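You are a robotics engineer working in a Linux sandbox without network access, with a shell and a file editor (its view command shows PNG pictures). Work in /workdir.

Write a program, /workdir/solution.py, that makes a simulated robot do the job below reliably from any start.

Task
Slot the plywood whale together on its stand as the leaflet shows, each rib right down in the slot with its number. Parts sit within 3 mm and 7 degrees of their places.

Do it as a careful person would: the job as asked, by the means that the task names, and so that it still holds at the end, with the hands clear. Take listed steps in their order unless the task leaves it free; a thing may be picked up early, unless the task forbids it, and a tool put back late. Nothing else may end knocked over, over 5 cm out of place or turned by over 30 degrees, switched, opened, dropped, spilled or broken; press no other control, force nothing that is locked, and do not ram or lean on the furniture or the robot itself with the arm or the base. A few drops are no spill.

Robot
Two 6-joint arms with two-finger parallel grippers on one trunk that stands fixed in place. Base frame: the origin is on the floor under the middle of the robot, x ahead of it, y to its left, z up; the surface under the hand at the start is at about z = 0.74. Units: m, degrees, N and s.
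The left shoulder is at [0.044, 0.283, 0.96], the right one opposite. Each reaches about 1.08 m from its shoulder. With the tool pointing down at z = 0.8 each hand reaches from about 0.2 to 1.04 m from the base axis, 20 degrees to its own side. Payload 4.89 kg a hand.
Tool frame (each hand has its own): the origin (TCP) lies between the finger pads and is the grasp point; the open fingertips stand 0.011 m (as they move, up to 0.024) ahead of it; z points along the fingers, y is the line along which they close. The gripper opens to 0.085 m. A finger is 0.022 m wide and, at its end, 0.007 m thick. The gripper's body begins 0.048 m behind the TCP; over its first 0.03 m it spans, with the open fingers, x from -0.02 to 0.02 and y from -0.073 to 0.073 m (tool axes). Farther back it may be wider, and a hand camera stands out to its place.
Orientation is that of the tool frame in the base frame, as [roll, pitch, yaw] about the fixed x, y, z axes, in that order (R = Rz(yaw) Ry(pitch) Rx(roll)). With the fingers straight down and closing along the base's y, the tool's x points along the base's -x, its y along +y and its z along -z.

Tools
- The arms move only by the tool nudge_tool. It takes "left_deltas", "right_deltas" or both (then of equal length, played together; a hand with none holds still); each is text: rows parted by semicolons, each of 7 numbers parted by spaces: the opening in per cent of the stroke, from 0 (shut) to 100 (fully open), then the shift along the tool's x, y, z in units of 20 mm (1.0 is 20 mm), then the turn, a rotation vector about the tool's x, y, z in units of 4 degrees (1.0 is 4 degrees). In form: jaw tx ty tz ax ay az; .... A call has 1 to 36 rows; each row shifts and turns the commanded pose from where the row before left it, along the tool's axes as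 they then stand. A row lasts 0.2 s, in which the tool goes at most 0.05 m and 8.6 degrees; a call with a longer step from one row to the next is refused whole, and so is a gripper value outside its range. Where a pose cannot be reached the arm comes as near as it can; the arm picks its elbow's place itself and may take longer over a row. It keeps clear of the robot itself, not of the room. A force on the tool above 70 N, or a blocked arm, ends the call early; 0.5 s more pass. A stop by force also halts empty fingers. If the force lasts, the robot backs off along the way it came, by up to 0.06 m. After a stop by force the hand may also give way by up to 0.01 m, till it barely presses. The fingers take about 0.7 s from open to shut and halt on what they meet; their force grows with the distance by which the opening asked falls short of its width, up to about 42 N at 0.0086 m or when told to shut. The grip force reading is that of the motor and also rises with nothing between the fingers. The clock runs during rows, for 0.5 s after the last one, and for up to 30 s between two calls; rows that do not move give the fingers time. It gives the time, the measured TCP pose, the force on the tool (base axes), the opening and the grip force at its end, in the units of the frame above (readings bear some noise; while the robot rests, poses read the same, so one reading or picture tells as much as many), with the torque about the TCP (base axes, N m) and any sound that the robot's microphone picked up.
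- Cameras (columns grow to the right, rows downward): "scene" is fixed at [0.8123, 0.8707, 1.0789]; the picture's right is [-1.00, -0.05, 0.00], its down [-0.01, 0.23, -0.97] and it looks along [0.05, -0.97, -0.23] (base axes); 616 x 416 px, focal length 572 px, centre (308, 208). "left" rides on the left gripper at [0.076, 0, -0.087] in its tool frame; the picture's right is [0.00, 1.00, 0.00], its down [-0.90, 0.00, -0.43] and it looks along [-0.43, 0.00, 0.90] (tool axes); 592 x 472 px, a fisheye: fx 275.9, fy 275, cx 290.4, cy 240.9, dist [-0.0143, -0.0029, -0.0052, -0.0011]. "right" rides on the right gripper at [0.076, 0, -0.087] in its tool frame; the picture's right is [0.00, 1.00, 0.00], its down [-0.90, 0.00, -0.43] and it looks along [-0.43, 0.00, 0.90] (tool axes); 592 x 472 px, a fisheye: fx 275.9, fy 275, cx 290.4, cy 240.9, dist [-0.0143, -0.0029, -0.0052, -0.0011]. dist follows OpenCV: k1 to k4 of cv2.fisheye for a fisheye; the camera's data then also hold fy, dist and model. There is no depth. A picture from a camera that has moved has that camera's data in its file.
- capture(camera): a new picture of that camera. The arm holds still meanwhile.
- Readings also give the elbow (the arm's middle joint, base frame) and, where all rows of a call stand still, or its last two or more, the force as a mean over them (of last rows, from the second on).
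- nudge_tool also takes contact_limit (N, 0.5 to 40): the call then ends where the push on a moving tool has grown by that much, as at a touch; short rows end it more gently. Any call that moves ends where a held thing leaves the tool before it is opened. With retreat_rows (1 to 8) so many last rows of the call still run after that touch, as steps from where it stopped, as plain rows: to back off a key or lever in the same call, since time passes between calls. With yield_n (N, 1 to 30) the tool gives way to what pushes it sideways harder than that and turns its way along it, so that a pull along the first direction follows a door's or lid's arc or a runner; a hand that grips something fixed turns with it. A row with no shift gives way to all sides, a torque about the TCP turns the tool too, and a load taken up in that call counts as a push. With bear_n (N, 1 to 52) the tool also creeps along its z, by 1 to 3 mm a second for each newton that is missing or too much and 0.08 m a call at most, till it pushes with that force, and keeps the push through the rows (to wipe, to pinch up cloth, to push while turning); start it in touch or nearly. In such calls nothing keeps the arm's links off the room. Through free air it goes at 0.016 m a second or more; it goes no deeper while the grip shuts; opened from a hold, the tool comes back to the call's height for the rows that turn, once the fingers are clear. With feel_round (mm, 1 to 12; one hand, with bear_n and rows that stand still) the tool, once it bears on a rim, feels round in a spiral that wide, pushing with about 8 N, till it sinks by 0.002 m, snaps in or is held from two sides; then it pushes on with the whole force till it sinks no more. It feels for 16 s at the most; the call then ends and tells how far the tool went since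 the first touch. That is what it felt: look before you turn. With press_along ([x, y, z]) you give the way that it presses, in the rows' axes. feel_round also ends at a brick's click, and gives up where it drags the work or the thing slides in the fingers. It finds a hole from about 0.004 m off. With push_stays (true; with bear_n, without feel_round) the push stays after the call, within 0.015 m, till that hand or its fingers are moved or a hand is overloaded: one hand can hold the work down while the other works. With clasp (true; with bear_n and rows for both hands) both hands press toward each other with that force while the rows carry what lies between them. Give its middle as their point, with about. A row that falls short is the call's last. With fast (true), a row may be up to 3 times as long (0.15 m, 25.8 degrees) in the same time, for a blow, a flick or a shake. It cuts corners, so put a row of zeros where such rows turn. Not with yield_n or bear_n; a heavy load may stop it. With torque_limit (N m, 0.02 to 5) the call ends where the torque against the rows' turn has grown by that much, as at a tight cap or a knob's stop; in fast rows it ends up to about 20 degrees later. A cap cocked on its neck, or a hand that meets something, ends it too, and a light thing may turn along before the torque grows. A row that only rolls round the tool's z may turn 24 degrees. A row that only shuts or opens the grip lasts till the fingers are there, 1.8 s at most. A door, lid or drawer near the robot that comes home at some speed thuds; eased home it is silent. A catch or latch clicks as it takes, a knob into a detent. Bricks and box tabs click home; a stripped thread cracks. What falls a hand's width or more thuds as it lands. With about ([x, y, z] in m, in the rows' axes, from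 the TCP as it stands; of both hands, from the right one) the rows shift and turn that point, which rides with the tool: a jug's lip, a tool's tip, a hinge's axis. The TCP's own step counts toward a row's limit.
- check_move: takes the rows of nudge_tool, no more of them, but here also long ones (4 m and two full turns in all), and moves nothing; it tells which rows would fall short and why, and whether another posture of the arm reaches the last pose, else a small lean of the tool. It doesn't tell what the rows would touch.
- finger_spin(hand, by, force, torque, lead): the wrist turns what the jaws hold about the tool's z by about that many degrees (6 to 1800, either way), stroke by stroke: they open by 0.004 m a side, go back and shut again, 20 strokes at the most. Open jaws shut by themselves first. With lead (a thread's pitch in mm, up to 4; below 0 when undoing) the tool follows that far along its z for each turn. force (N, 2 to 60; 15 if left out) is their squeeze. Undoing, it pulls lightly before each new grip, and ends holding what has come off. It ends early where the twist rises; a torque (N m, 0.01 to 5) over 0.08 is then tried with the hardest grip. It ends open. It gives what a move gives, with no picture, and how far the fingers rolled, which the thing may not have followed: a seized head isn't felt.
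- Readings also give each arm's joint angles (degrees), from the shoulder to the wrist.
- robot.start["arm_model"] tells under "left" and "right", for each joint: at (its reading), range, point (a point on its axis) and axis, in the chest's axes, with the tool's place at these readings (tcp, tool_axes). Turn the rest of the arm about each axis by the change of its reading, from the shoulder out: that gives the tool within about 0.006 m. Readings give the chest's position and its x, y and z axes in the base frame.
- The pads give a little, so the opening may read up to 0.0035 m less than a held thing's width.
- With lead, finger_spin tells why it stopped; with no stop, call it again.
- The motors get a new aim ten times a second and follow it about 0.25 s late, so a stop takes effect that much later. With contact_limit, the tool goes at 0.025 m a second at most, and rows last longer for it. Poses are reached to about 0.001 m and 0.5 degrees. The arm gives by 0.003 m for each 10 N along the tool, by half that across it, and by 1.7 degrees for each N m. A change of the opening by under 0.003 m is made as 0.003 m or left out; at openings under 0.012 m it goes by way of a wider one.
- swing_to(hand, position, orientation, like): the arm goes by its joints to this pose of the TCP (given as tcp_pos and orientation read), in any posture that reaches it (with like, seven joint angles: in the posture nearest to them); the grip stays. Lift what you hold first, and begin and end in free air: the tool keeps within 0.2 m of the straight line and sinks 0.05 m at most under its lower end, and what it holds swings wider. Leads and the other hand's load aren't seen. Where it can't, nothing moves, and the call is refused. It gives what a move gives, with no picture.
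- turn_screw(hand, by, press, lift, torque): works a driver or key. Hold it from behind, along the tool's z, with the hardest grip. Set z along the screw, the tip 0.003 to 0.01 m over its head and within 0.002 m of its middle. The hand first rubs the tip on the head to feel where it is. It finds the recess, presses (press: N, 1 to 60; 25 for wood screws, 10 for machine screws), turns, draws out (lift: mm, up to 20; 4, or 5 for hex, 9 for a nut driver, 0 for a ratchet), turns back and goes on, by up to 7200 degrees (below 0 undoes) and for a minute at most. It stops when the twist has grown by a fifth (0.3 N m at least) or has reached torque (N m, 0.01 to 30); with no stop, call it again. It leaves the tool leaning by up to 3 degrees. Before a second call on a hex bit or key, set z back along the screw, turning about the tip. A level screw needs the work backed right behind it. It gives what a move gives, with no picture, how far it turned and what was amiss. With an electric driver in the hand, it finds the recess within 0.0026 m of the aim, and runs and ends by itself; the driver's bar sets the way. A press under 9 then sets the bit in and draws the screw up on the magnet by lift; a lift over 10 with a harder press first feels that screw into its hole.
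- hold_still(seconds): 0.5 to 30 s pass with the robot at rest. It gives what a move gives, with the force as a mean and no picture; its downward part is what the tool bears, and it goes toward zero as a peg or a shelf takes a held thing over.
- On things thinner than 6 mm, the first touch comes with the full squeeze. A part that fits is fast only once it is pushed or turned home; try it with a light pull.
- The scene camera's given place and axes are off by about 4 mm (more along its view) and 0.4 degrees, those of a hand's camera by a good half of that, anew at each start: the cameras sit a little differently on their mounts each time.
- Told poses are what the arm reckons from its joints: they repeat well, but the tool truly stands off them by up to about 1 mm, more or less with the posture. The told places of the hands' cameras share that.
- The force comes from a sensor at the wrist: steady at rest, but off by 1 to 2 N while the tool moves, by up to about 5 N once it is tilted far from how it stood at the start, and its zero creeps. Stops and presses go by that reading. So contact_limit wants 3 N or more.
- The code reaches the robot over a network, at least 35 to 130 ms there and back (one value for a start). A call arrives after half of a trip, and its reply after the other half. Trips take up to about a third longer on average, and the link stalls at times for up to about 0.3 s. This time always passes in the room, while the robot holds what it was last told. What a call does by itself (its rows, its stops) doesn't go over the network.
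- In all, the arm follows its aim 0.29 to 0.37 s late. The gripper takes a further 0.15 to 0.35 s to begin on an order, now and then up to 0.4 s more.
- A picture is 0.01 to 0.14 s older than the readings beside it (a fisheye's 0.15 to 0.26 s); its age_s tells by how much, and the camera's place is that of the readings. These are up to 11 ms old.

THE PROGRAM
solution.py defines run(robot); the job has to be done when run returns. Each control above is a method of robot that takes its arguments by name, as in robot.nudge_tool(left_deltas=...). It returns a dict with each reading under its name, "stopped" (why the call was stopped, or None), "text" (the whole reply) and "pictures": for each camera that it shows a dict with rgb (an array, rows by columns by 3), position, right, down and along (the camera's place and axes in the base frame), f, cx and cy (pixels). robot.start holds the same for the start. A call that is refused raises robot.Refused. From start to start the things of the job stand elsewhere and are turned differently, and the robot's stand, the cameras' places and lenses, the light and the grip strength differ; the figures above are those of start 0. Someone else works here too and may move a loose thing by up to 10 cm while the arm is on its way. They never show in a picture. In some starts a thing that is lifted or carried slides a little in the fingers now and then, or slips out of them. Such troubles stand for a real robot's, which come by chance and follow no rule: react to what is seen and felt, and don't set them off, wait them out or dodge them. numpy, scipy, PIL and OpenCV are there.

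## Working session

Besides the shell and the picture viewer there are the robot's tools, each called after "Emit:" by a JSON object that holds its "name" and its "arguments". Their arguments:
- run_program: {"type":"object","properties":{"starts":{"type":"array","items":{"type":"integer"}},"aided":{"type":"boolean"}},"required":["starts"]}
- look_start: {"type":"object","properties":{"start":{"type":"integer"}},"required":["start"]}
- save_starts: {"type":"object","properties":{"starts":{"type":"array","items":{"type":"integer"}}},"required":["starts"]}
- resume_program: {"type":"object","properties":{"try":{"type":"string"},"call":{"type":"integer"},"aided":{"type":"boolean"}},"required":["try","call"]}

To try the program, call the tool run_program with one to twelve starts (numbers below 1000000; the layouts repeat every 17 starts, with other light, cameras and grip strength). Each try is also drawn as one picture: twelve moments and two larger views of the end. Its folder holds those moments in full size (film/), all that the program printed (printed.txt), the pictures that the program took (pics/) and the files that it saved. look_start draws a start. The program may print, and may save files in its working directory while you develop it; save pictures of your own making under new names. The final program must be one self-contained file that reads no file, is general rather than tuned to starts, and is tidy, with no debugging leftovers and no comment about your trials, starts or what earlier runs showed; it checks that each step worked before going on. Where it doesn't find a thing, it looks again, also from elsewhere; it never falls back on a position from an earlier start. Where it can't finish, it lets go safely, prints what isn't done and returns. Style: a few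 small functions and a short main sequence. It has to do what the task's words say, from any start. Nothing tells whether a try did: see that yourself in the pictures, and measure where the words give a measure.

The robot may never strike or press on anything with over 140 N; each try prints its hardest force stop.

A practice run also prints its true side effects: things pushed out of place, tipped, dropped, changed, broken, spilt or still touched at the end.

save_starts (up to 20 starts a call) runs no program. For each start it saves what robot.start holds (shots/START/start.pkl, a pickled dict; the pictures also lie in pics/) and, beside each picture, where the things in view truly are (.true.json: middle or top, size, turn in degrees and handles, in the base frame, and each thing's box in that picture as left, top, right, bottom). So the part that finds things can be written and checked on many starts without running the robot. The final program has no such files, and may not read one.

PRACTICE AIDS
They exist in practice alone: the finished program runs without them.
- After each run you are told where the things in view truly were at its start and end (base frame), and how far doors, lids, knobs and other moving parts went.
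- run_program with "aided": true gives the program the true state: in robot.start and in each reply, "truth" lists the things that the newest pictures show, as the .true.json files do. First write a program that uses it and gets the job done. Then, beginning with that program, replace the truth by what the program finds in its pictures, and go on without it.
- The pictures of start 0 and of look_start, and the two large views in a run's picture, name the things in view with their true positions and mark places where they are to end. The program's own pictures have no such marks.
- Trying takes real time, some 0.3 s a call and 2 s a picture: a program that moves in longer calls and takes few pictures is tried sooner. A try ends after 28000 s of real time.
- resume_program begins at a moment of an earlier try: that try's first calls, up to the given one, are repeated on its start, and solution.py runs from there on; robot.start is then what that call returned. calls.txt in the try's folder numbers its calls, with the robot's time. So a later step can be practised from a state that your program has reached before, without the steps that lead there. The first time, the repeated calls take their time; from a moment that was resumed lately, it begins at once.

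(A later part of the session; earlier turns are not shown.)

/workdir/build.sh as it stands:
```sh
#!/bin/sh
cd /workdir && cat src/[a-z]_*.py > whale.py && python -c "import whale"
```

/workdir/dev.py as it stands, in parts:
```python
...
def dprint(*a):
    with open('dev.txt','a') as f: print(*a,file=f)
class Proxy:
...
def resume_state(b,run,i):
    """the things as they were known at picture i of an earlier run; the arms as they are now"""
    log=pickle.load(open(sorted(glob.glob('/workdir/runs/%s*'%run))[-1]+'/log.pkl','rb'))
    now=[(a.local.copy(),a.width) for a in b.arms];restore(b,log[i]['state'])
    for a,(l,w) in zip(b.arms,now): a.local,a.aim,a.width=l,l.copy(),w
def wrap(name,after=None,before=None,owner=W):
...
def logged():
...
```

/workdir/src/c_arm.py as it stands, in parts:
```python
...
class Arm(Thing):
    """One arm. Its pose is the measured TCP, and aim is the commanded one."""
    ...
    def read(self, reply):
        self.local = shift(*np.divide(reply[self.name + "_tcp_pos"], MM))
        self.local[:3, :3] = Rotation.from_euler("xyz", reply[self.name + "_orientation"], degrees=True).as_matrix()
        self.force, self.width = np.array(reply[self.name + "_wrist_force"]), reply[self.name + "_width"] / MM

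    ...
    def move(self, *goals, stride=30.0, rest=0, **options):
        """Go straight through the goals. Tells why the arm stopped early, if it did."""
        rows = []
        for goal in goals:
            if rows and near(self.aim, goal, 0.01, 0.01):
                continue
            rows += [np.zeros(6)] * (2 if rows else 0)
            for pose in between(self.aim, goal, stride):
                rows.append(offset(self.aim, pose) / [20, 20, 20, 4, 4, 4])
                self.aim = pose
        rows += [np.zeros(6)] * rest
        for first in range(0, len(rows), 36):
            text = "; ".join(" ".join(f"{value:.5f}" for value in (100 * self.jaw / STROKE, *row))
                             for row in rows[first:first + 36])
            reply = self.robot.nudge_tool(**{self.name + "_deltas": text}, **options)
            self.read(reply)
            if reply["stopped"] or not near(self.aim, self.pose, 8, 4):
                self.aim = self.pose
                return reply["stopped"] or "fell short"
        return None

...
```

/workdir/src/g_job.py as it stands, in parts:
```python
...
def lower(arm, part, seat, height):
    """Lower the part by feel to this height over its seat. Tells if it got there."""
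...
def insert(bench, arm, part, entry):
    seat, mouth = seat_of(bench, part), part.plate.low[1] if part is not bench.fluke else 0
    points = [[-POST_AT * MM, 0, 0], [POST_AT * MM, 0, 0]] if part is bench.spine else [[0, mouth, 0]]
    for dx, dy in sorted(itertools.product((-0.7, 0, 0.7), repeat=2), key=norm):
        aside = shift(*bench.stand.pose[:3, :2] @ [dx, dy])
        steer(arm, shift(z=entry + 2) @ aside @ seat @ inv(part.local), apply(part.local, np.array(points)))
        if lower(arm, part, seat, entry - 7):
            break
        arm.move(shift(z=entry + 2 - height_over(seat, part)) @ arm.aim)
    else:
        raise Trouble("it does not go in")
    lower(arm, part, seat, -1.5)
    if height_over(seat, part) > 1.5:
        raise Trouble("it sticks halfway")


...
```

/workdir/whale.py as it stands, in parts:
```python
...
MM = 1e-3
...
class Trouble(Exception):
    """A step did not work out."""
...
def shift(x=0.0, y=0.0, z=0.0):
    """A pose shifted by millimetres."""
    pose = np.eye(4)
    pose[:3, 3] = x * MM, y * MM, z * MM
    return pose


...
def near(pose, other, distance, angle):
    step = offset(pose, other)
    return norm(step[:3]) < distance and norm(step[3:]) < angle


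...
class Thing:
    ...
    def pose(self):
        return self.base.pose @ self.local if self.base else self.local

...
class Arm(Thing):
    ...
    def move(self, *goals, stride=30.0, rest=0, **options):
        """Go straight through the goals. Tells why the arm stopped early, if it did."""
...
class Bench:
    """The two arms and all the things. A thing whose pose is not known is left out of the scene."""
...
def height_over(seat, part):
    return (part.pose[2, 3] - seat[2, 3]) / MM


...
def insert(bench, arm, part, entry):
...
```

```bash
cd /workdir; cat dev.py; cat t2.py; ls runs
```

```text
"""development helpers: logging, truth, drawing"""
import sys,os,pickle,json,glob,time
sys.path.insert(0,'/workdir')
import whale as W
from whale import *
np.set_printoptions(precision=2,suppress=True,linewidth=200)
def dprint(*a):
    with open('dev.txt','a') as f: print(*a,file=f)
class Proxy:
    def __init__(s,robot):
        s._r=robot;s.start=robot.start;s.Refused=robot.Refused;s.raw=None;s.n=0;s.note(robot.start)
    def note(s,o):
        s.last=o;s.clock=o.get('clock',s.__dict__.get('clock',0))
        if o.get('truth'): s.raw=o['truth']
    def __getattr__(s,k):
        f=getattr(s._r,k)
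        def g(**kw):
            o=f(**kw);s.n+=1;s.note(o)
            if o.get('stopped') and 'contact_limit' not in kw: dprint('   #',s.n,k,'STOPPED',o['stopped'][:150])
            return o
        return g
def allthings(b): return [b.stand,*b.racks,b.holder,b.block,*b.parts]
def state(b):
    nodes=allthings(b)+list(b.arms)
    return dict(things=[(nodes.index(t.base) if t.base in nodes else None,None if t.local is None else t.local.copy(),t.play) for t in nodes],
                arms=[(a.width,a.jaw,a.aim.copy(),a.camera.local.copy()) for a in b.arms])
def restore(b,st):
    nodes=allthings(b)+list(b.arms)
    for t,(k,l,*pl) in zip(nodes,st['things']): t.play=pl[0] if pl else t.play;t.base=None if k is None else nodes[k];t.local=None if l is None else l.copy()
    for a,(w,j,aim,m) in zip(b.arms,st['arms']): a.width,a.jaw,a.aim,a.camera.local=w,j,aim.copy(),m.copy()
LOG=[];B=[None]
def instrument():
    look=W.Arm.look;init=W.Bench.__init__
    def binit(s,robot): init(s,robot);B[0]=s
    def dlook(s):
        v=look(s);r=s.robot;v.index=len(LOG)
        LOG.append(dict(side=s.name,call=r.n,pic={k:x for k,x in v.picture.items() if k!='rgb'},state=state(B[0]),truth=r.last.get('truth'),who=[f.name for f in __import__('traceback').extract_stack()[-5:-1]]))
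        os.makedirs('mine',exist_ok=True);cv2.imwrite('mine/%03d.png'%v.index,v.picture['rgb'][...,::-1]);pickle.dump(LOG,open('log.pkl','wb'))
        return v
    W.Arm.look=dlook;W.Bench.__init__=binit
class Fake:
    start=pickle.load(open('/workdir/shots/0/start.pkl','rb'))
    def capture(s,camera): return {'pictures':{camera:s.pic}}
class Run:
    def __init__(s,d):
        s.dir=d if os.path.isdir(d) else sorted(glob.glob('/workdir/runs/%s*'%d))[-1]
        s.log=pickle.load(open(s.dir+'/log.pkl','rb'));s.fake=Fake();s.b=Bench(s.fake)
    def view(s,i):
        l=s.log[i];restore(s.b,l['state']);s.fake.pic=dict(l['pic'],rgb=np.ascontiguousarray(cv2.imread(s.dir+'/mine/%03d.png'%(i%len(s.log)))[...,::-1]))
        v=getattr(s.b,l['side']).look();v.side=l['side'];return v
def upright(x,y,z,yaw): return shift(x*1e3,y*1e3,z*1e3)@turn(z=yaw)@turn(x=90)
def from_truth(b,T):
    """rough poses from a list of truth things"""
    g=lambda n:[t for t in T if t['name']==n]
    t=g('whale stand')[0];b.stand.local=shift(*np.multiply(t['centre'],1e3))@turn(z=t['yaw'])
    t=g('whale spine')[0];c=t['centre'];b.holder.local=upright(c[0],c[1],.746,t['yaw'])@shift(-78)@turn(y=90)
    b.spine.base=b.holder;b.spine.play=(.3,1,3,1,.3,1);b.spine.local=turn(y=-90)@shift(78-17.6,26.2)@turn(z=-3.5)
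    t=g('tail fluke')[0]
    b.block.local=shift(t['centre'][0]*1e3,t['centre'][1]*1e3,747)@turn(z=t['yaw']-90)@shift(y=-1.5)
    items=[(b.ribs[int(np.argmin([abs(t['size'][2]*1e3-h) for w,h in RIB_SIZES]))],t) for t in g('whale rib')]+[(b.spout,g('water spout')[0])]
    items+=list(zip(b.posts,sorted(g('forked post'),key=lambda t:-t['centre'][1])))
    for rack,ref,(gx,gy) in zip(b.racks,(b.ribs[3],b.ribs[2]),((0,-50),(0,49.5))):
        t=[t for p,t in items if p is ref][0];rack.local=upright(*t['centre'][:2],.746,t['yaw'])@shift(-gx,0,gy)
    for p,t in items:
        rack=min(b.racks,key=lambda r:norm(r.pose[:2,3]-t['centre'][:2]));q=apply(inv(rack.pose),np.array(t['centre']))*1e3
        p.base=rack;p.play=IN_GROOVE;p.local=shift(min(GROOVES,key=lambda x:abs(x-q[0])),-p.plate.low[1]*1e3,q[2])@turn(y=-90)
def truth_of(i):
    T={}
    for c in ['scene','left','right']:
        for t in json.load(open(f'/workdir/shots/{i%17}/pics/000_{c}.true.json'))['things']: T[(t['name'],tuple(t['centre']))]=t
    return list(T.values())
def draw(v,things,scene,k=3,crop=True,hands=False,pad=30):
    im=cv2.resize(v.picture['rgb'][...,::-1],None,fx=k,fy=k,interpolation=cv2.INTER_CUBIC);A=[np.zeros((0,2))]
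    dot=lambda p,c:cv2.circle(im,tuple(np.int32(((p+.5)*k-.5)*16)),16 if k>1.6 else 8,c,-1,shift=4)
    for t in things:
        _,px,nm,_=seen_edges(v,t,scene);off,w=edge_offsets(v,px,nm,3);A.append(px)
        for p,o,ww in zip(px,off,w): dot(p,(0,255,0) if abs(o)<.8 and ww>.3 else (0,0,255))
    if hands:
        for plate,pose in v.hands:
            for p in v.project(apply(pose,plate.points)): dot(p,(255,255,0))
    A=np.vstack(A)*k
    if crop and not len(A): return im[:40,:40].copy()
    if crop and len(A): lo=np.maximum(A.min(0)-pad,0).astype(int);hi=(A.max(0)+pad).astype(int);im=im[lo[1]:hi[1],lo[0]:hi[0]]
    return np.ascontiguousarray(im[::-1,::-1])
def sheet(ims,Wd=1900,name='/workdir/v/a.png'):
    rows=[];cur=[]
    for im in ims:
        if cur and sum(i.shape[1] for i in cur)+im.shape[1]>Wd: rows.append(cur);cur=[]
        cur.append(im)
    rows.append(cur);out=np.zeros((sum(max(i.shape[0] for i in r) for r in rows),max(sum(i.shape[1] for i in r) for r in rows),3),np.uint8);y=0
    for r in rows:
        x=0
        for i in r: out[y:y+i.shape[0],x:x+i.shape[1]]=i;x+=i.shape[1]
        y+=max(i.shape[0] for i in r)
    cv2.imwrite(name,out)
def show(T): return str((T[:3,3]*1e3).round(1))+' yaw %.2f'%heading(T[:3,0])+' zrow '+str(np.degrees(np.arcsin(T[2,:3].clip(-1,1))).round(1))
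def my_start(): return int(os.getcwd().split('start')[-1])
def shape_residuals(V,thing,scene,span=5):
    """local points, local outward direction, outward miss in mm, weight"""
    out=[]
    for v in V:
        P,px,nm,sl=seen_edges(v,thing,scene);m,w=edge_offsets(v,px,nm,span)
        out.append(np.c_[apply(inv(thing.pose),P)*1e3,sl@thing.pose[:3,:3]*1e-3,m,w])
    return np.vstack(out)
def load_cal(n,count=12):
    R=Run(n);V=[R.view(i) for i in range(count)];st,L=pickle.load(open('/workdir/cal_%s.pkl'%n,'rb'));restore(R.b,st)
    for v,l in zip(V,L): v.local=l
    return R.b,V
def report(tag,b,part,views,arm,ref):
    idx=[getattr(v,'index',-1) for v in views]
    ms=' '.join('%.2f'%match([v],part,b.scene) for v in views)
    if tag=='pick': x='%s swing %s grip %s spare %.0f'%(arm.name,swing_and_yaw(part.pose@ref).round(0),(ref[:3,3]*1e3).round(0),arm.spare_reach(part.pose@ref))
    elif tag=='seated': x=str(offset(ref,part.pose).round(1))+' stand '+show(b.stand.pose)
    else: x='in hand moved %s'%np.r_[(part.local-ref)[:3,3]*1e3,Rotation.from_matrix((part.local@inv(ref))[:3,:3]).as_rotvec(degrees=True)].round(1)
    dprint(part.name,tag,'#%d'%arm.robot.n,idx,ms,x)
def note(tag,arm,part,seat,stopped=None):
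    dprint('    ',tag,offset(seat,part.pose).round(1),'F',arm.force,'w %.1f'%arm.width,'STOP' if stopped else '')

def dev_survey(b):
    V=[]
    for arm in b.arms:
        b.park(arm.other);s=arm.sign;c=b.stand.pose[:3,3]
        for a in (([.75,.3*s,.76],0,60,340),([.97,.3*s,.76],0,55,320),([.88,.05*s,.76],-10*s,50,350),(c,-80*s,45,260),(c,0,75,220),(c,30*s,40,260)):
            v=b.view_of(arm,*a);v.side=arm.name;V.append(v)
    things=[t for t in b.scene if t is not b.block]
    fit(V,things,b.scene,[([t],t.play) for t in things]+[([a.camera]+[v for v in V if v.side==a.name],OF_MOUNT) for a in b.arms])
    b.block.local=b.fluke.pose@shift(0,8,-10)
    dprint('mounts',[offset(MOUNT,a.camera.local) for a in b.arms])
def resume_state(b,run,i):
    """the things as they were known at picture i of an earlier run; the arms as they are now"""
    log=pickle.load(open(sorted(glob.glob('/workdir/runs/%s*'%run))[-1]+'/log.pkl','rb'))
    now=[(a.local.copy(),a.width) for a in b.arms];restore(b,log[i]['state'])
    for a,(l,w) in zip(b.arms,now): a.local,a.aim,a.width=l,l.copy(),w
def wrap(name,after=None,before=None,owner=W):
    f=getattr(owner,name)
    def g(*a,**k):
        pre=before(*a,**k) if before else None
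        try: r=f(*a,**k)
        except Trouble as e:
            if after: after(pre,'TROUBLE %s'%e,*a,**k)
            raise
        if after: after(pre,r,*a,**k)
        return r
    setattr(owner,name,g)
def truth_near(b,t):
    T=b.left.robot.last.get('truth') or getattr(b.left.robot,'raw',None) or []
    key=dict(post='forked post',rib='whale rib',spine='whale spine',spout='water spout',fluke='tail fluke',stand='whale stand').get(t.name.split()[0])
    T=[x for x in T if x['name']==key and 'centre' in x]
    if not T or not t.known: return ''
    x=min(T,key=lambda x:norm(t.middle-x['centre']));return 'vs truth %s'%((t.middle-x['centre'])*1e3).round(0)
def logged():
    instrument();n=lambda:'#%d'%B[0].left.robot.n
    def conf(pre,r,b,views,needed,*a,**k):
        t=needed[0];d=np.r_[(t.local-pre)[:3,3]*1e3,Rotation.from_matrix((t.local@inv(pre))[:3,:3]).as_rotvec(degrees=True)]
        dprint('  confirm',n(),[v.index for v in views],*['%s %s'%(x.name,'/'.join('%.2f'%match([v],x,b.scene) for v in views)) for x in needed],'moved',d.round(1),r or '',
               'seat %s'%offset(W.seat_of(b,t),t.pose).round(1) if t in b.parts and t.rides_on(b.stand) else '')
    wrap('confirm',conf,lambda b,views,needed,*a,**k:needed[0].local)
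    wrap('choose_grip',lambda pre,r,b,p:dprint('  grip',r if isinstance(r,str) else '%s swing %s at %s lean %.0f spare %.0f'%(r.arm.name,swing_and_yaw(p.pose@r.take).round(0),(r.hold[:3,3]*1e3).round(0),norm(offset(r.hold,r.take)[3:]),r.arm.spare_reach(p.pose@r.take))))
    wrap('pick',lambda pre,r,b,p:dprint('  picked',n(),r or '%s F %s w %.1f'%(p.base.name,p.base.force,p.base.width)),lambda b,p:dprint(p.name,n(),'t=%.0f'%B[0].left.robot.clock))
    wrap('place',lambda pre,r,b,p:dprint('  placed',n(),r or '','stand',show(b.stand.pose)[:34]))
    wrap('lower',lambda pre,r,arm,p,seat,h:dprint('    lower',n(),pre,'->',offset(seat,p.pose).round(1),'F',arm.force,r),lambda arm,p,seat,h:offset(seat,p.pose).round(1))
    wrap('survey',lambda pre,r,b:dprint('survey',n(),r or '',[offset(MOUNT,a.camera.local).round(1) for a in b.arms],'missing',[t.name for t in allthings(b) if not t.known]))
    wrap('try_places',lambda pre,r,b,views,t,cue,*a:(not r or t not in b.parts) and dprint('  find',t.name,r,show(t.pose)[:34] if t.known else '',truth_near(b,cue)))
from dev import *
for i in map(int,sys.argv[1:]):
    b=Bench(Fake());from_truth(b,truth_of(i));out=[];t=time.time();extra=''
    for a in b.arms: a.local=a.aim=shift(480,430*a.sign,1040)@DOWN
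    for p in b.parts:
        try:
            arm,g,tk,w=choose_grip(b,p);s=swing_and_yaw(p.pose@tk);o='%s%d'%(arm.name[0],round(norm(s[:2])));lean=norm(offset(g,tk)[3:])
            if lean>.1: o+='/%d'%round(lean)
            if p in(b.spine,b.fluke): extra+=' | x%.0f swing %s spare %.0f'%(g[0,3]*1e3,s[:2].round(0),arm.spare_reach(p.pose@tk))
            home=arm.aim;arm.jaw=arm.width=w+14
            if not b.route(arm,p.pose@tk@shift(z=-45)): o+='A'
            arm.local=p.pose@tk;p.base,p.local=arm,inv(g);arm.local=arm.aim=shift(z=LIFT)@arm.local;arm.jaw=arm.width=w
            end=min(ends(b,p),key=lambda e:abs(swing_and_yaw(e@g)[2]))
            if not b.route(arm,shift(z=entry_height(b,p)+20)@end@g): o+='B'
            arm.local=arm.aim=home;arm.jaw=arm.width=85;out.append(o)
        except Trouble: out.append('---')
        p.base,p.local=b.seats[p].base,b.seats[p].local
    print('%2d'%i,' '.join('%4s'%o for o in out),round(time.time()-t),extra,flush=True)
002_start7
003_start0
004_start1
005_start1
006_start1
007_start1
008_start0
009_start0
010_start0
011_start0
012_start3
013_start3
014_start18
014_start19
014_start20
014_start21
014_start22
014_start23
014_start24
014_start25
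015_start32
016_start32
```

View /workdir/start0/pics/000_scene.png

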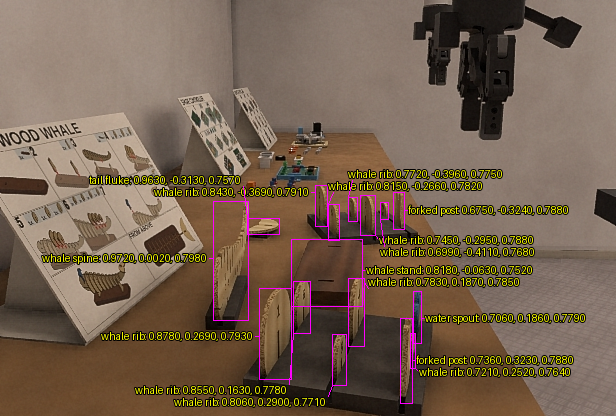

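```bash
cd /workdir; cat > solution.py <<'E'
import sys; sys.path.insert(0,'/workdir')
import dev,whale
def run(robot):
    dev.logged(); whale.run(dev.Proxy(robot))
E
./build.sh
```

```text
(no output)
```

Emit:
{"name": "run_program", "arguments": {"starts": [32], "aided": true}}

```text
start 32: the program ran to its end; ended at 124 s after 49 calls; force stops 0; side effects: wh post2 is still touched; picture: runs/017_start32/film.png
truly, at the start (base frame, m): whale stand middle [0.832, 0.041, 0.752], turned -101.0 degrees; forked post middle [0.747, 0.39, 0.788], turned 6.0 degrees; forked post middle [0.712, -0.257, 0.788], turned -1.0 degrees; whale spine middle [1.02, -0.001, 0.798], turned -89.0 degrees; whale rib middle [0.899, 0.384, 0.793], turned 6.0 degrees; whale rib middle [0.861, -0.347, 0.791], turned -1.0 degrees; whale rib middle [0.787, -0.248, 0.788], turned -1.0 degrees; whale rib middle [0.835, 0.276, 0.785], turned 6.0 degrees; whale rib middle [0.862, -0.239, 0.782], turned -1.0 degrees; whale rib middle [0.911, 0.277, 0.778], turned 6.0 degrees; whale rib middle [0.786, -0.353, 0.775], turned -1.0 degrees; whale rib middle [0.824, 0.381, 0.771], turned 6.0 degrees; whale rib middle [0.711, -0.347, 0.768], turned -1.0 degrees; whale rib middle [0.755, 0.318, 0.764], turned 6.0 degrees; water spout middle [0.763, 0.251, 0.779], turned 6.0 degrees; tail fluke middle [0.957, -0.289, 0.757], turned -7.0 degrees
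truly, at the end (base frame, m): whale stand middle [0.832, 0.041, 0.752], turned -101.0 degrees; forked post middle [0.747, 0.39, 0.788], turned 6.0 degrees; forked post middle [0.813, -0.048, 0.796], turned -101.0 degrees; whale spine middle [1.02, -0.001, 0.798], turned -89.0 degrees; whale rib middle [0.899, 0.384, 0.793], turned 6.0 degrees; whale rib middle [0.861, -0.347, 0.791], turned -1.0 degrees; whale rib middle [0.787, -0.248, 0.788], turned -1.0 degrees; whale rib middle [0.835, 0.276, 0.785], turned 6.0 degrees; whale rib middle [0.862, -0.239, 0.782], turned -1.0 degrees; whale rib middle [0.911, 0.277, 0.778], turned 6.0 degrees; whale rib middle [0.786, -0.353, 0.775], turned -1.0 degrees; whale rib middle [0.824, 0.381, 0.771], turned 6.0 degrees; whale rib middle [0.711, -0.347, 0.768], turned -1.0 degrees; whale rib middle [0.755, 0.318, 0.764], turned 6.0 degrees; water spout middle [0.763, 0.251, 0.779], turned 6.0 degrees; tail fluke middle [0.957, -0.289, 0.757], turned -7.0 degrees
stopped: it sticks halfway
```

```bash
cd /workdir; cat runs/017_start32/dev.txt; tail -22 runs/017_start32/calls.txt | cut -c1-200
```

```text
  find holder True [1018.1   77.7  746. ] yaw 0.47 zr vs truth [-1. -0.  1.]
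  find block True [ 952.9 -288.3  747. ] yaw -97.02  vs truth [-3.  1. -0.]
  find stand True [829.4  40.6 752. ] yaw -101.28 zr vs truth [-3. -0. -0.]
  find rack True [ 786.9 -297.7  746. ] yaw -0.75 z 
  find rack True [828.9 332.3 746. ] yaw 6.37 zrow  
survey #27  [array([ 1.9,  0.5,  3. , -0. , -0.1, -0. ]), array([ 1.9,  2.3, -1. , -0.1, -0.1, -0.1])] missing []
post 1 #27 t=51
  confirm #30 [12] post 1 0.87 moved [-0.   0.   0.1  0.   0.  -0.2]  
  grip right swing [-0.  0. 89.] at [ 1. 60. -0.] lean 0 spare 249
  confirm #32 [12, 13] post 1 0.89/0.96 moved [-0.  -0.  -0.  -0.   0.   0.3]  
  picked #36 right F [-0.2  0.2 -0.5] w 6.1
  confirm #40 [14, 15] post 1 0.73/0.95 stand 0.74/0.62 moved [0.2 0.4 1.5 0.2 1.9 0.4]  
  confirm #43 [16, 17] post 1 0.68/0.88 stand 0.72/0.59 moved [ 0.3  0.1 -1.9  0.   0.1  0.2]  
    lower #47 [-0.1 16.1  0.2 -0.1  0.2  0.1] -> [-0.2  7.1  0.1 -0.1  0.2  0.1] F [0.1 0.2 1.4] True
    lower #49 [-0.2  7.1  0.1 -0.1  0.2  0.1] -> [ 0.1  3.   0.  -0.1  0.1  0.2] F [0.4 0.1 1.1] False
  placed #49 TROUBLE it sticks halfway stand [831.9  41.6 751.9] yaw -101.25 zr
28 85.5 s nudge_tool
29 88.7 s nudge_tool
30 88.8 s capture
31 95.2 s nudge_tool
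32 95.3 s capture
33 96.8 s nudge_tool
34 99.7 s nudge_tool
35 101.2 s nudge_tool
36 102.8 s nudge_tool
37 109.0 s nudge_tool
38 113.6 s nudge_tool
39 113.7 s capture
40 113.8 s capture
41 115.4 s nudge_tool
42 115.5 s capture
43 115.6 s capture
44 116.9 s nudge_tool
45 118.0 s nudge_tool
46 119.8 s nudge_tool
47 121.2 s nudge_tool
48 122.8 s nudge_tool
49 124.2 s nudge_tool
```

View /workdir/runs/017_start32/film.png

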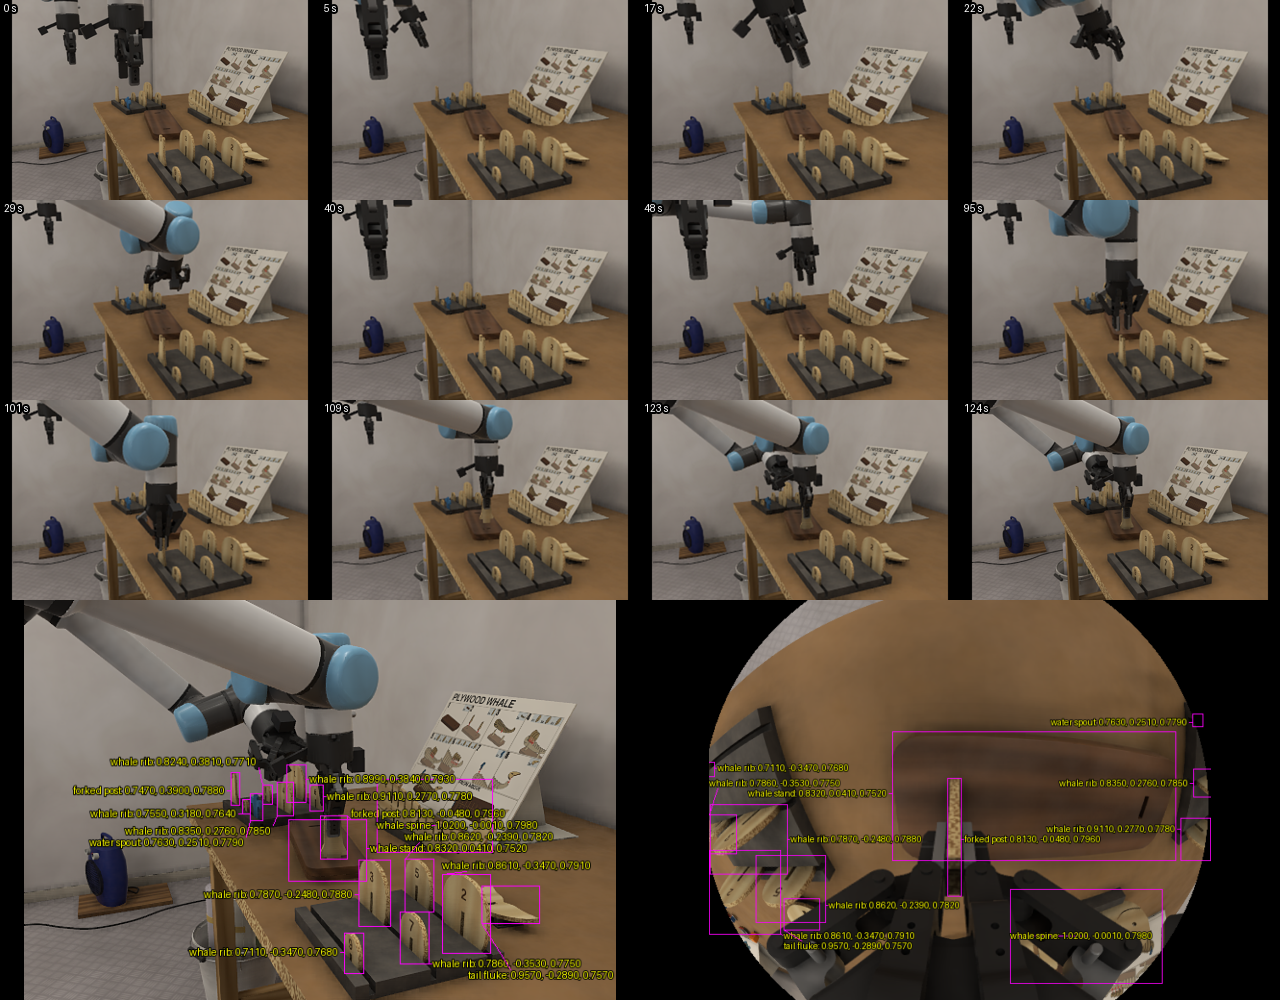

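```bash
cd /workdir; sed -n 1,200p old/f_job.py | grep -n -A32 "def lower\|def insert" | head -90; ls runs/017_start32 runs/010_start0; grep -i -m40 "lower\|STOP" runs/010_start0/printed.txt runs/010_start0/dev.txt 2>/dev/null | cut -c1-170
```

```text
120:def insert(bench, arm, part, entry):
121-    seat = seat_pose(bench, part)
122-    for dx, dy in sorted(itertools.product(np.arange(-1, 1.1, 0.5), repeat=2), key=norm):
123-        aside = shift(*bench.stand.pose[:3, :2] @ [dx, dy])
124-        steer(arm, part, shift(z=entry + 2) @ aside @ seat, stride=5, rest=1)
125-        steer(arm, part, shift(z=entry + 2) @ aside @ seat, stride=5, rest=1)
126-        note("over", arm, part, seat)
127-        stopped = arm.move(shift(z=-7) @ arm.aim, stride=1, contact_limit=4)
128-        note("entered", arm, part, seat, stopped)
129-        if not stopped:
130-            break
131-    else:
132-        raise Trouble("it does not go in")
133-    for limit in (6, 12, 25):
134-        height = (part.pose[2, 3] - seat[2, 3]) / MM
135-        stopped = arm.move(shift(z=-height - 2) @ arm.aim, stride=2, contact_limit=limit)
136-        note("down", arm, part, seat, stopped)
137-        if (part.pose[2, 3] - seat[2, 3]) / MM < 1:
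138-            break
139-
140-
141-def place(bench, arm, part):
142-    seat = bench.seats[part]
143-    ends = [seat.pose] if part in (bench.spine, bench.fluke) else [seat.pose, seat.pose @ FLIP]
144-    end = min(ends, key=lambda end: abs(swing_and_yaw(end @ inv(part.local))[2]))
145-    entry = entry_height(bench, part, seat.pose)
146-    bench.travel(arm, shift(z=entry + 20) @ end @ inv(part.local))
147-    under = [other for other in (bench.stand, *bench.posts, bench.spine) if other.rides_on(bench.stand)]
148-    point = (middle(part) + seat.pose[:3, 3]) / 2
149-    views = [watch(bench, arm, part, point), arm.look()]
150-    before = part.local
151-    bench.track(views, [part, *under])
152-    report("hover", bench, part, views, arm, before)
runs/010_start0:
calls.txt
dev.txt
film
film.png
log.pkl
mine
pics
printed.txt
solution.py

runs/017_start32:
calls.txt
dev.txt
film
film.png
log.pkl
mine
pics
printed.txt
solution.py
runs/010_start0/dev.txt:     entered [ 0.1 10.1 -0.1  0.1  0.1  0. ] F [-0.3  0.1 -0.3] w 6.0 STOP
runs/010_start0/dev.txt:     entered [-0.2 13.4  1.1  0.1  0.1 -0.1] F [ 0.3 -0.7  0.1] w 6.0 STOP
runs/010_start0/dev.txt:     down [-0.6 25.9 -1.7  0.4  0.3  0.1] F [-0.4  0.7 -2.5] w 6.0 STOP
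runs/010_start0/dev.txt:     down [-1.1 13.3 -1.   0.4  0.2  0.2] F [-1.1  2.  -0.6] w 6.0 STOP
runs/010_start0/dev.txt:     down [-2.5 14.1 -1.   0.9 -0.1  1.3] F [-4.4  9.4 22.4] w 6.0 STOP
runs/010_start0/dev.txt:     down [ 0.4 11.1  1.5  0.1 -0.2 -0.1] F [-0.4  0.   0. ] w 6.0 STOP
runs/010_start0/dev.txt:     down [ 1.8  7.9  0.2  0.4 -0.1  0. ] F [ 1.6 -0.2  0.4] w 6.0 STOP
runs/010_start0/dev.txt:     down [ 0.3  8.6 -0.5  0.2 -0.3  0.1] F [1.3 2.1 0.2] w 6.0 STOP
runs/010_start0/dev.txt:     entered [-0.4  0.5 13.  -0.1  0.1  0.2] F [1.  1.2 0.7] w 46.5 STOP
```

```bash
cd /workdir; cat > solution.py <<'E'
import sys; sys.path.insert(0,'/workdir')
import dev,whale
from whale import *
def run(robot):
    dev.logged(); r=dev.Proxy(robot)
    b=whale.Bench(r); dev.resume_state(b,'017',17)
    a=b.right;a.jaw=0;p=b.posts[0]
    seat=[s for s in b.seats.values() if s.base is b.stand and s.pose[2,3]<.77]
    seat=min(seat,key=lambda s:norm(s.pose[:3,3]-p.pose[:3,3])).pose
    dev.dprint(height_over(seat,p))
    a.move(shift(z=-9)@a.aim,stride=2,contact_limit=6);dev.dprint(r.last['text'][:900]);dev.dprint(height_over(seat,p),a.force)
    for k in range(7):
        a.move(shift(z=-1)@a.aim,rest=2);dev.dprint(k,'%.1f'%height_over(seat,p),'aim %.1f'%((a.aim-a.pose)[2,3]*1e3),a.force,r.last['right_moment'])
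E
```

```text
(no output)
```

Emit:
{"name": "resume_program", "arguments": {"try": "017_start32", "call": 47, "aided": true}}

```text
start 32: the program ran to its end; ended at 132 s after 8 calls; force stops 0; side effects: wh post2 is still touched; picture: runs/018_start32/film.png
truly, at the start (base frame, m): whale stand middle [0.832, 0.041, 0.752], turned -101.0 degrees; forked post middle [0.747, 0.39, 0.788], turned 6.0 degrees; forked post middle [0.712, -0.257, 0.788], turned -1.0 degrees; whale spine middle [1.02, -0.001, 0.798], turned -89.0 degrees; whale rib middle [0.899, 0.384, 0.793], turned 6.0 degrees; whale rib middle [0.861, -0.347, 0.791], turned -1.0 degrees; whale rib middle [0.787, -0.248, 0.788], turned -1.0 degrees; whale rib middle [0.835, 0.276, 0.785], turned 6.0 degrees; whale rib middle [0.862, -0.239, 0.782], turned -1.0 degrees; whale rib middle [0.911, 0.277, 0.778], turned 6.0 degrees; whale rib middle [0.786, -0.353, 0.775], turned -1.0 degrees; whale rib middle [0.824, 0.381, 0.771], turned 6.0 degrees; whale rib middle [0.711, -0.347, 0.768], turned -1.0 degrees; whale rib middle [0.755, 0.318, 0.764], turned 6.0 degrees; water spout middle [0.763, 0.251, 0.779], turned 6.0 degrees; tail fluke middle [0.957, -0.289, 0.757], turned -7.0 degrees
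truly, at the end (base frame, m): whale stand middle [0.832, 0.041, 0.752], turned -101.0 degrees; forked post middle [0.747, 0.39, 0.788], turned 6.0 degrees; forked post middle [0.813, -0.048, 0.794], turned -101.0 degrees; whale spine middle [1.02, -0.001, 0.798], turned -89.0 degrees; whale rib middle [0.899, 0.384, 0.793], turned 6.0 degrees; whale rib middle [0.861, -0.347, 0.791], turned -1.0 degrees; whale rib middle [0.787, -0.248, 0.788], turned -1.0 degrees; whale rib middle [0.835, 0.276, 0.785], turned 6.0 degrees; whale rib middle [0.862, -0.239, 0.782], turned -1.0 degrees; whale rib middle [0.911, 0.277, 0.778], turned 6.0 degrees; whale rib middle [0.786, -0.353, 0.775], turned -1.0 degrees; whale rib middle [0.824, 0.381, 0.771], turned 6.0 degrees; whale rib middle [0.711, -0.347, 0.768], turned -1.0 degrees; whale rib middle [0.755, 0.318, 0.764], turned 6.0 degrees; water spout middle [0.763, 0.251, 0.779], turned 6.0 degrees; tail fluke middle [0.957, -0.289, 0.757], turned -7.0 degrees
```

```bash
cd /workdir; cat runs/018*/dev.txt
```

```text
4.906304221418578
clock: 123.0
left_tcp_pos: [0.7972, 0.0568, 0.8904]
left_orientation: [179.6, 61.5, 98.4]
left_wrist_force: [3.5, 0.4, -2.0]
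left_moment: [-0.27, 0.15, -0.46]
left_width: 0.0853
left_grip_force: 0.1
left_joint angles: [1.5, 49.3, 0.0, 82.8, 150.6, 30.2, -69.1]
left_elbow: [0.3821, 0.404, 1.237]
right_tcp_pos: [0.8115, -0.0482, 0.8277]
right_orientation: [179.7, 1.8, 169.4]
right_wrist_force: [0.3, 0.2, 1.2]
right_moment: [0.04, -0.01, -0.04]
right_width: 0.0061
right_grip_force: 40.6
right_joint angles: [17.3, 55.8, 0.0, 53.9, 111.5, 90.5, 27.9]
right_elbow: [0.3939, -0.3089, 1.199]
right joints allow a turn about the tool's z of: [140.0, -200.0]
chest position: [-0.0001, 0.0001, 0.96]
chest axes: [[1.0, 0.0, 0.0], [0.0, 1.0, 0.0], [0.0, 0.0, 1.0]]
stopped in row 5 (right hand): the force on the tool changed by as much as was asked; the commanded pose now lies on the row's line, as far a
1.4013678074843439 [0.3 0.2 1.2]
0 1.3 aim -0.9 [0.3 0.  2.9] [0.04, 0.07, -0.04]
1 1.2 aim -1.8 [ 0.  -0.1  4.8] [0.03, 0.08, -0.04]
2 1.0 aim -2.6 [-0.5 -0.2  6.3] [0.02, 0.08, -0.05]
3 0.7 aim -3.3 [-0.4  0.   6.4] [-0.02, 0.1, -0.07]
4 0.4 aim -4.0 [-0.5 -0.4  7.8] [0.03, 0.15, -0.08]
5 -0.0 aim -4.6 [-0.8 -0.4  9.5] [0.0, 0.19, -0.09]
6 -0.3 aim -5.3 [-0.9 -0.3  9.7] [-0.01, 0.19, -0.1]
```

```bash
cd /workdir; cat > solution.py <<'E'
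import sys; sys.path.insert(0,'/workdir')
import dev,whale
from whale import *
def run(robot):
    dev.logged(); r=dev.Proxy(robot)
    b=whale.Bench(r); dev.resume_state(b,'017',17)
    a=b.right;a.jaw=0;p=b.posts[0]
    seat=[s for s in b.seats.values() if s.base is b.stand and s.pose[2,3]<.77]
    seat=min(seat,key=lambda s:norm(s.pose[:3,3]-p.pose[:3,3])).pose
    dev.dprint(height_over(seat,p))
    for k in range(22):
        a.move(shift(z=-1)@a.aim,rest=2);dev.dprint(k,'%.1f'%(height_over(seat,p)+2.2),'aim %.1f'%((a.aim-a.pose)[2,3]*1e3),a.force,r.last['right_moment'],[l for l in r.last['text'].split('\n') if 'sound' in l])
        if a.force[2]>40: break
    a.move(a.pose,rest=2);dev.dprint(k,'%.1f'%(height_over(seat,p)+2.2),a.force)
E
```

```text
(no output)
```

Emit:
{"name": "resume_program", "arguments": {"try": "017_start32", "call": 47, "aided": true}}

```text
start 32: the program ran to its end; ended at 152 s after 23 calls; force stops 0; side effects: wh post2 is still touched; picture: runs/019_start32/film.png
truly, at the start (base frame, m): whale stand middle [0.832, 0.041, 0.752], turned -101.0 degrees; forked post middle [0.747, 0.39, 0.788], turned 6.0 degrees; forked post middle [0.712, -0.257, 0.788], turned -1.0 degrees; whale spine middle [1.02, -0.001, 0.798], turned -89.0 degrees; whale rib middle [0.899, 0.384, 0.793], turned 6.0 degrees; whale rib middle [0.861, -0.347, 0.791], turned -1.0 degrees; whale rib middle [0.787, -0.248, 0.788], turned -1.0 degrees; whale rib middle [0.835, 0.276, 0.785], turned 6.0 degrees; whale rib middle [0.862, -0.239, 0.782], turned -1.0 degrees; whale rib middle [0.911, 0.277, 0.778], turned 6.0 degrees; whale rib middle [0.786, -0.353, 0.775], turned -1.0 degrees; whale rib middle [0.824, 0.381,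 0.771], turned 6.0 degrees; whale rib middle [0.711, -0.347, 0.768], turned -1.0 degrees; whale rib middle [0.755, 0.318, 0.764], turned 6.0 degrees; water spout middle [0.763, 0.251, 0.779], turned 6.0 degrees; tail fluke middle [0.957, -0.289, 0.757], turned -7.0 degrees
truly, at the end (base frame, m): whale stand middle [0.832, 0.041, 0.752], turned -101.0 degrees; forked post middle [0.747, 0.39, 0.788], turned 6.0 degrees; forked post middle [0.814, -0.048, 0.792], turned -101.0 degrees; whale spine middle [1.02, -0.001, 0.798], turned -89.0 degrees; whale rib middle [0.899, 0.384, 0.793], turned 6.0 degrees; whale rib middle [0.861, -0.347, 0.791], turned -1.0 degrees; whale rib middle [0.787, -0.248, 0.788], turned -1.0 degrees; whale rib middle [0.835, 0.276, 0.785], turned 6.0 degrees; whale rib middle [0.862, -0.239, 0.782], turned -1.0 degrees; whale rib middle [0.911, 0.277, 0.778], turned 6.0 degrees; whale rib middle [0.786, -0.353, 0.775], turned -1.0 degrees; whale rib middle [0.824, 0.381, 0.771], turned 6.0 degrees; whale rib middle [0.711, -0.347, 0.768], turned -1.0 degrees; whale rib middle [0.755, 0.318, 0.764], turned 6.0 degrees; water spout middle [0.763, 0.251, 0.779], turned 6.0 degrees; tail fluke middle [0.957, -0.289, 0.757], turned -7.0 degrees
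```

```bash
cd /workdir; cat runs/019*/dev.txt
```

```text
4.906304221418578
0 6.7 aim -0.6 [0.1 0.1 1.5] [0.01, 0.03, -0.01] []
1 5.5 aim -0.4 [-0.1  0.2  1.7] [-0.01, 0.0, -0.03] []
2 4.7 aim -0.6 [0.3 0.2 1.7] [0.0, 0.02, -0.03] []
3 4.0 aim -0.9 [ 0.  -0.1  3.6] [0.0, 0.05, -0.03] []
4 3.9 aim -1.8 [-0.4  0.   4.5] [-0.04, 0.04, -0.04] []
5 3.7 aim -2.6 [-0.4 -0.2  6. ] [-0.02, 0.11, -0.04] []
6 3.4 aim -3.3 [-0.8 -0.3  8. ] [-0.02, 0.16, -0.06] []
7 3.1 aim -4.0 [-0.9 -0.5  7.8] [-0.01, 0.14, -0.07] []
8 2.8 aim -4.7 [-0.8 -0.5  9.3] [-0.01, 0.23, -0.08] []
9 2.4 aim -5.3 [-0.8 -0.5  9.5] [0.0, 0.24, -0.1] []
10 2.0 aim -5.9 [-1.1 -0.6 10.9] [-0.02, 0.26, -0.11] []
11 1.5 aim -6.4 [-1.3 -0.7 12.8] [-0.03, 0.31, -0.12] []
12 0.9 aim -6.8 [-1.  -0.4 12.7] [-0.05, 0.37, -0.1] []
13 0.8 aim -7.7 [-1.5 -0.7 15. ] [-0.09, 0.41, -0.07] []
14 0.4 aim 0.0 [-0.5 -1.1 15.8] [-0.08, 0.37, -0.03] []
15 0.1 aim -0.7 [ 0.3 -1.2 16.5] [-0.11, 0.36, -0.01] []
16 0.0 aim -1.6 [-0.2 -1.8 18.3] [-0.1, 0.32, -0.01] []
17 0.0 aim -2.6 [-0.6 -1.7 20. ] [-0.15, 0.33, -0.02] []
18 0.0 aim -3.6 [-1.2 -2.3 21.8] [-0.13, 0.31, -0.02] []
19 0.0 aim -4.6 [-1.7 -2.3 23.9] [-0.18, 0.32, -0.01] []
20 0.0 aim -5.6 [-2.5 -2.3 25.7] [-0.23, 0.3, -0.01] []
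21 -0.1 aim -6.5 [-7.3 -2.7 27.7] [-0.27, 0.02, -0.05] []
21 -0.1 [-4.8 -2.1 17.1]
```

```bash
cd /workdir; python - <<'E'
import re
p='src/c_arm.py';s=open(p).read()
s=s.replace('not near(self.aim, self.pose, 8, 4):','not near(self.aim, self.pose, 8 + norm(self.force), 8):')
open(p,'w').write(s)
p='src/g_job.py';s=open(p).read()
s=s.replace('''    lower(arm, part, seat, -1.5)
    if height_over(seat, part) > 1.5:
        raise Trouble("it sticks halfway")
''','''    lower(arm, part, seat, 4)
    press(arm, arm.pose[2, 3] - height_over(seat, part) * MM)
''')
s=s.replace('''def insert(''','''def press(arm, bottom, most=40):
    """Push down in short steps till the tool stops sinking near the height bottom, then ease off."""
    slack, weight, start = arm.aim[2, 3] - arm.pose[2, 3], arm.force[2], np.inf
    while arm.force[2] - weight < most:
        height = (arm.pose[2, 3] - bottom) / MM
        if height < -1 or height < 1.2 and start - height < 0.25:
            break
        start = height
        arm.move(shift(z=-3) @ arm.aim, stride=1.5, rest=2)
    arm.move(shift(z=(arm.pose[2, 3] + slack - arm.aim[2, 3]) / MM) @ arm.aim, stride=5)


def insert(''')
open(p,'w').write(s)
p='dev.py';s=open(p).read()
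s+='''    mv=W.Arm.move;trace=[]
    def move(a,*g,**k):
        r=mv(a,*g,**k);trace.append((a.pose[2,3],a.force.copy()));return r
    W.Arm.move=move
    wrap('press',lambda pre,r,arm,bottom,*a,**k:dprint('    press',n(),' '.join('%.1f:%.0f'%((z-bottom)*1e3,f[2]) for z,f in trace),'side %.0f'%max(norm(f[:2]) for z,f in trace)),lambda *a,**k:trace.clear())
'''
open(p,'w').write(s)
E
./build.sh; cat > full.py <<'E'
import sys; sys.path.insert(0,'/workdir')
import dev,whale
def run(robot):
    dev.logged(); whale.run(dev.Proxy(robot))
E
cp full.py solution.py
```

```text
(no output)
```

Emit:
{"name": "run_program", "arguments": {"starts": [32], "aided": true}}

```text
start 32: the program ran to its end; ended at 1001 s after 498 calls; force stops 0; side effects: wh fluke is still touched; picture: runs/020_start32/film.png
truly, at the start (base frame, m): whale stand middle [0.832, 0.041, 0.752], turned -101.0 degrees; forked post middle [0.747, 0.39, 0.788], turned 6.0 degrees; forked post middle [0.712, -0.257, 0.788], turned -1.0 degrees; whale spine middle [1.02, -0.001, 0.798], turned -89.0 degrees; whale rib middle [0.899, 0.384, 0.793], turned 6.0 degrees; whale rib middle [0.861, -0.347, 0.791], turned -1.0 degrees; whale rib middle [0.787, -0.248, 0.788], turned -1.0 degrees; whale rib middle [0.835, 0.276, 0.785], turned 6.0 degrees; whale rib middle [0.862, -0.239, 0.782], turned -1.0 degrees; whale rib middle [0.911, 0.277, 0.778], turned 6.0 degrees; whale rib middle [0.786, -0.353, 0.775], turned -1.0 degrees; whale rib middle [0.824, 0.381, 0.771], turned 6.0 degrees; whale rib middle [0.711, -0.347, 0.768], turned -1.0 degrees; whale rib middle [0.755, 0.318, 0.764], turned 6.0 degrees; water spout middle [0.763, 0.251, 0.779], turned 6.0 degrees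; tail fluke middle [0.957, -0.289, 0.757], turned -7.0 degrees
truly, at the end (base frame, m): whale stand middle [0.831, 0.041, 0.752], turned -102.0 degrees; forked post middle [0.85, 0.13, 0.792], turned -102.0 degrees; forked post middle [0.813, -0.048, 0.792], turned -102.0 degrees; whale spine middle [0.828, 0.025, 0.849], turned -101.0 degrees; whale rib middle [0.852, 0.143, 0.839], turned 79.0 degrees; whale rib middle [0.847, 0.117, 0.838], turned 78.0 degrees; whale rib middle [0.841, 0.092, 0.835], turned -102.0 degrees; whale rib middle [0.837, 0.066, 0.832], turned 79.0 degrees; whale rib middle [0.832, 0.041, 0.829], turned 79.0 degrees; whale rib middle [0.827, 0.016, 0.828], turned 78.0 degrees; whale rib middle [0.821, -0.01, 0.828], turned -101.0 degrees; whale rib middle [0.816, -0.035, 0.831], turned -101.0 degrees; whale rib middle [0.811, -0.061, 0.836], turned -101.0 degrees; whale rib middle [0.805, -0.086, 0.842], turned 79.0 degrees; water spout middle [0.858, 0.171, 0.886], turned -101.0 degrees; tail fluke middle [0.793, -0.15, 0.908], turned -101.0 degrees
stopped: it does not go in
```

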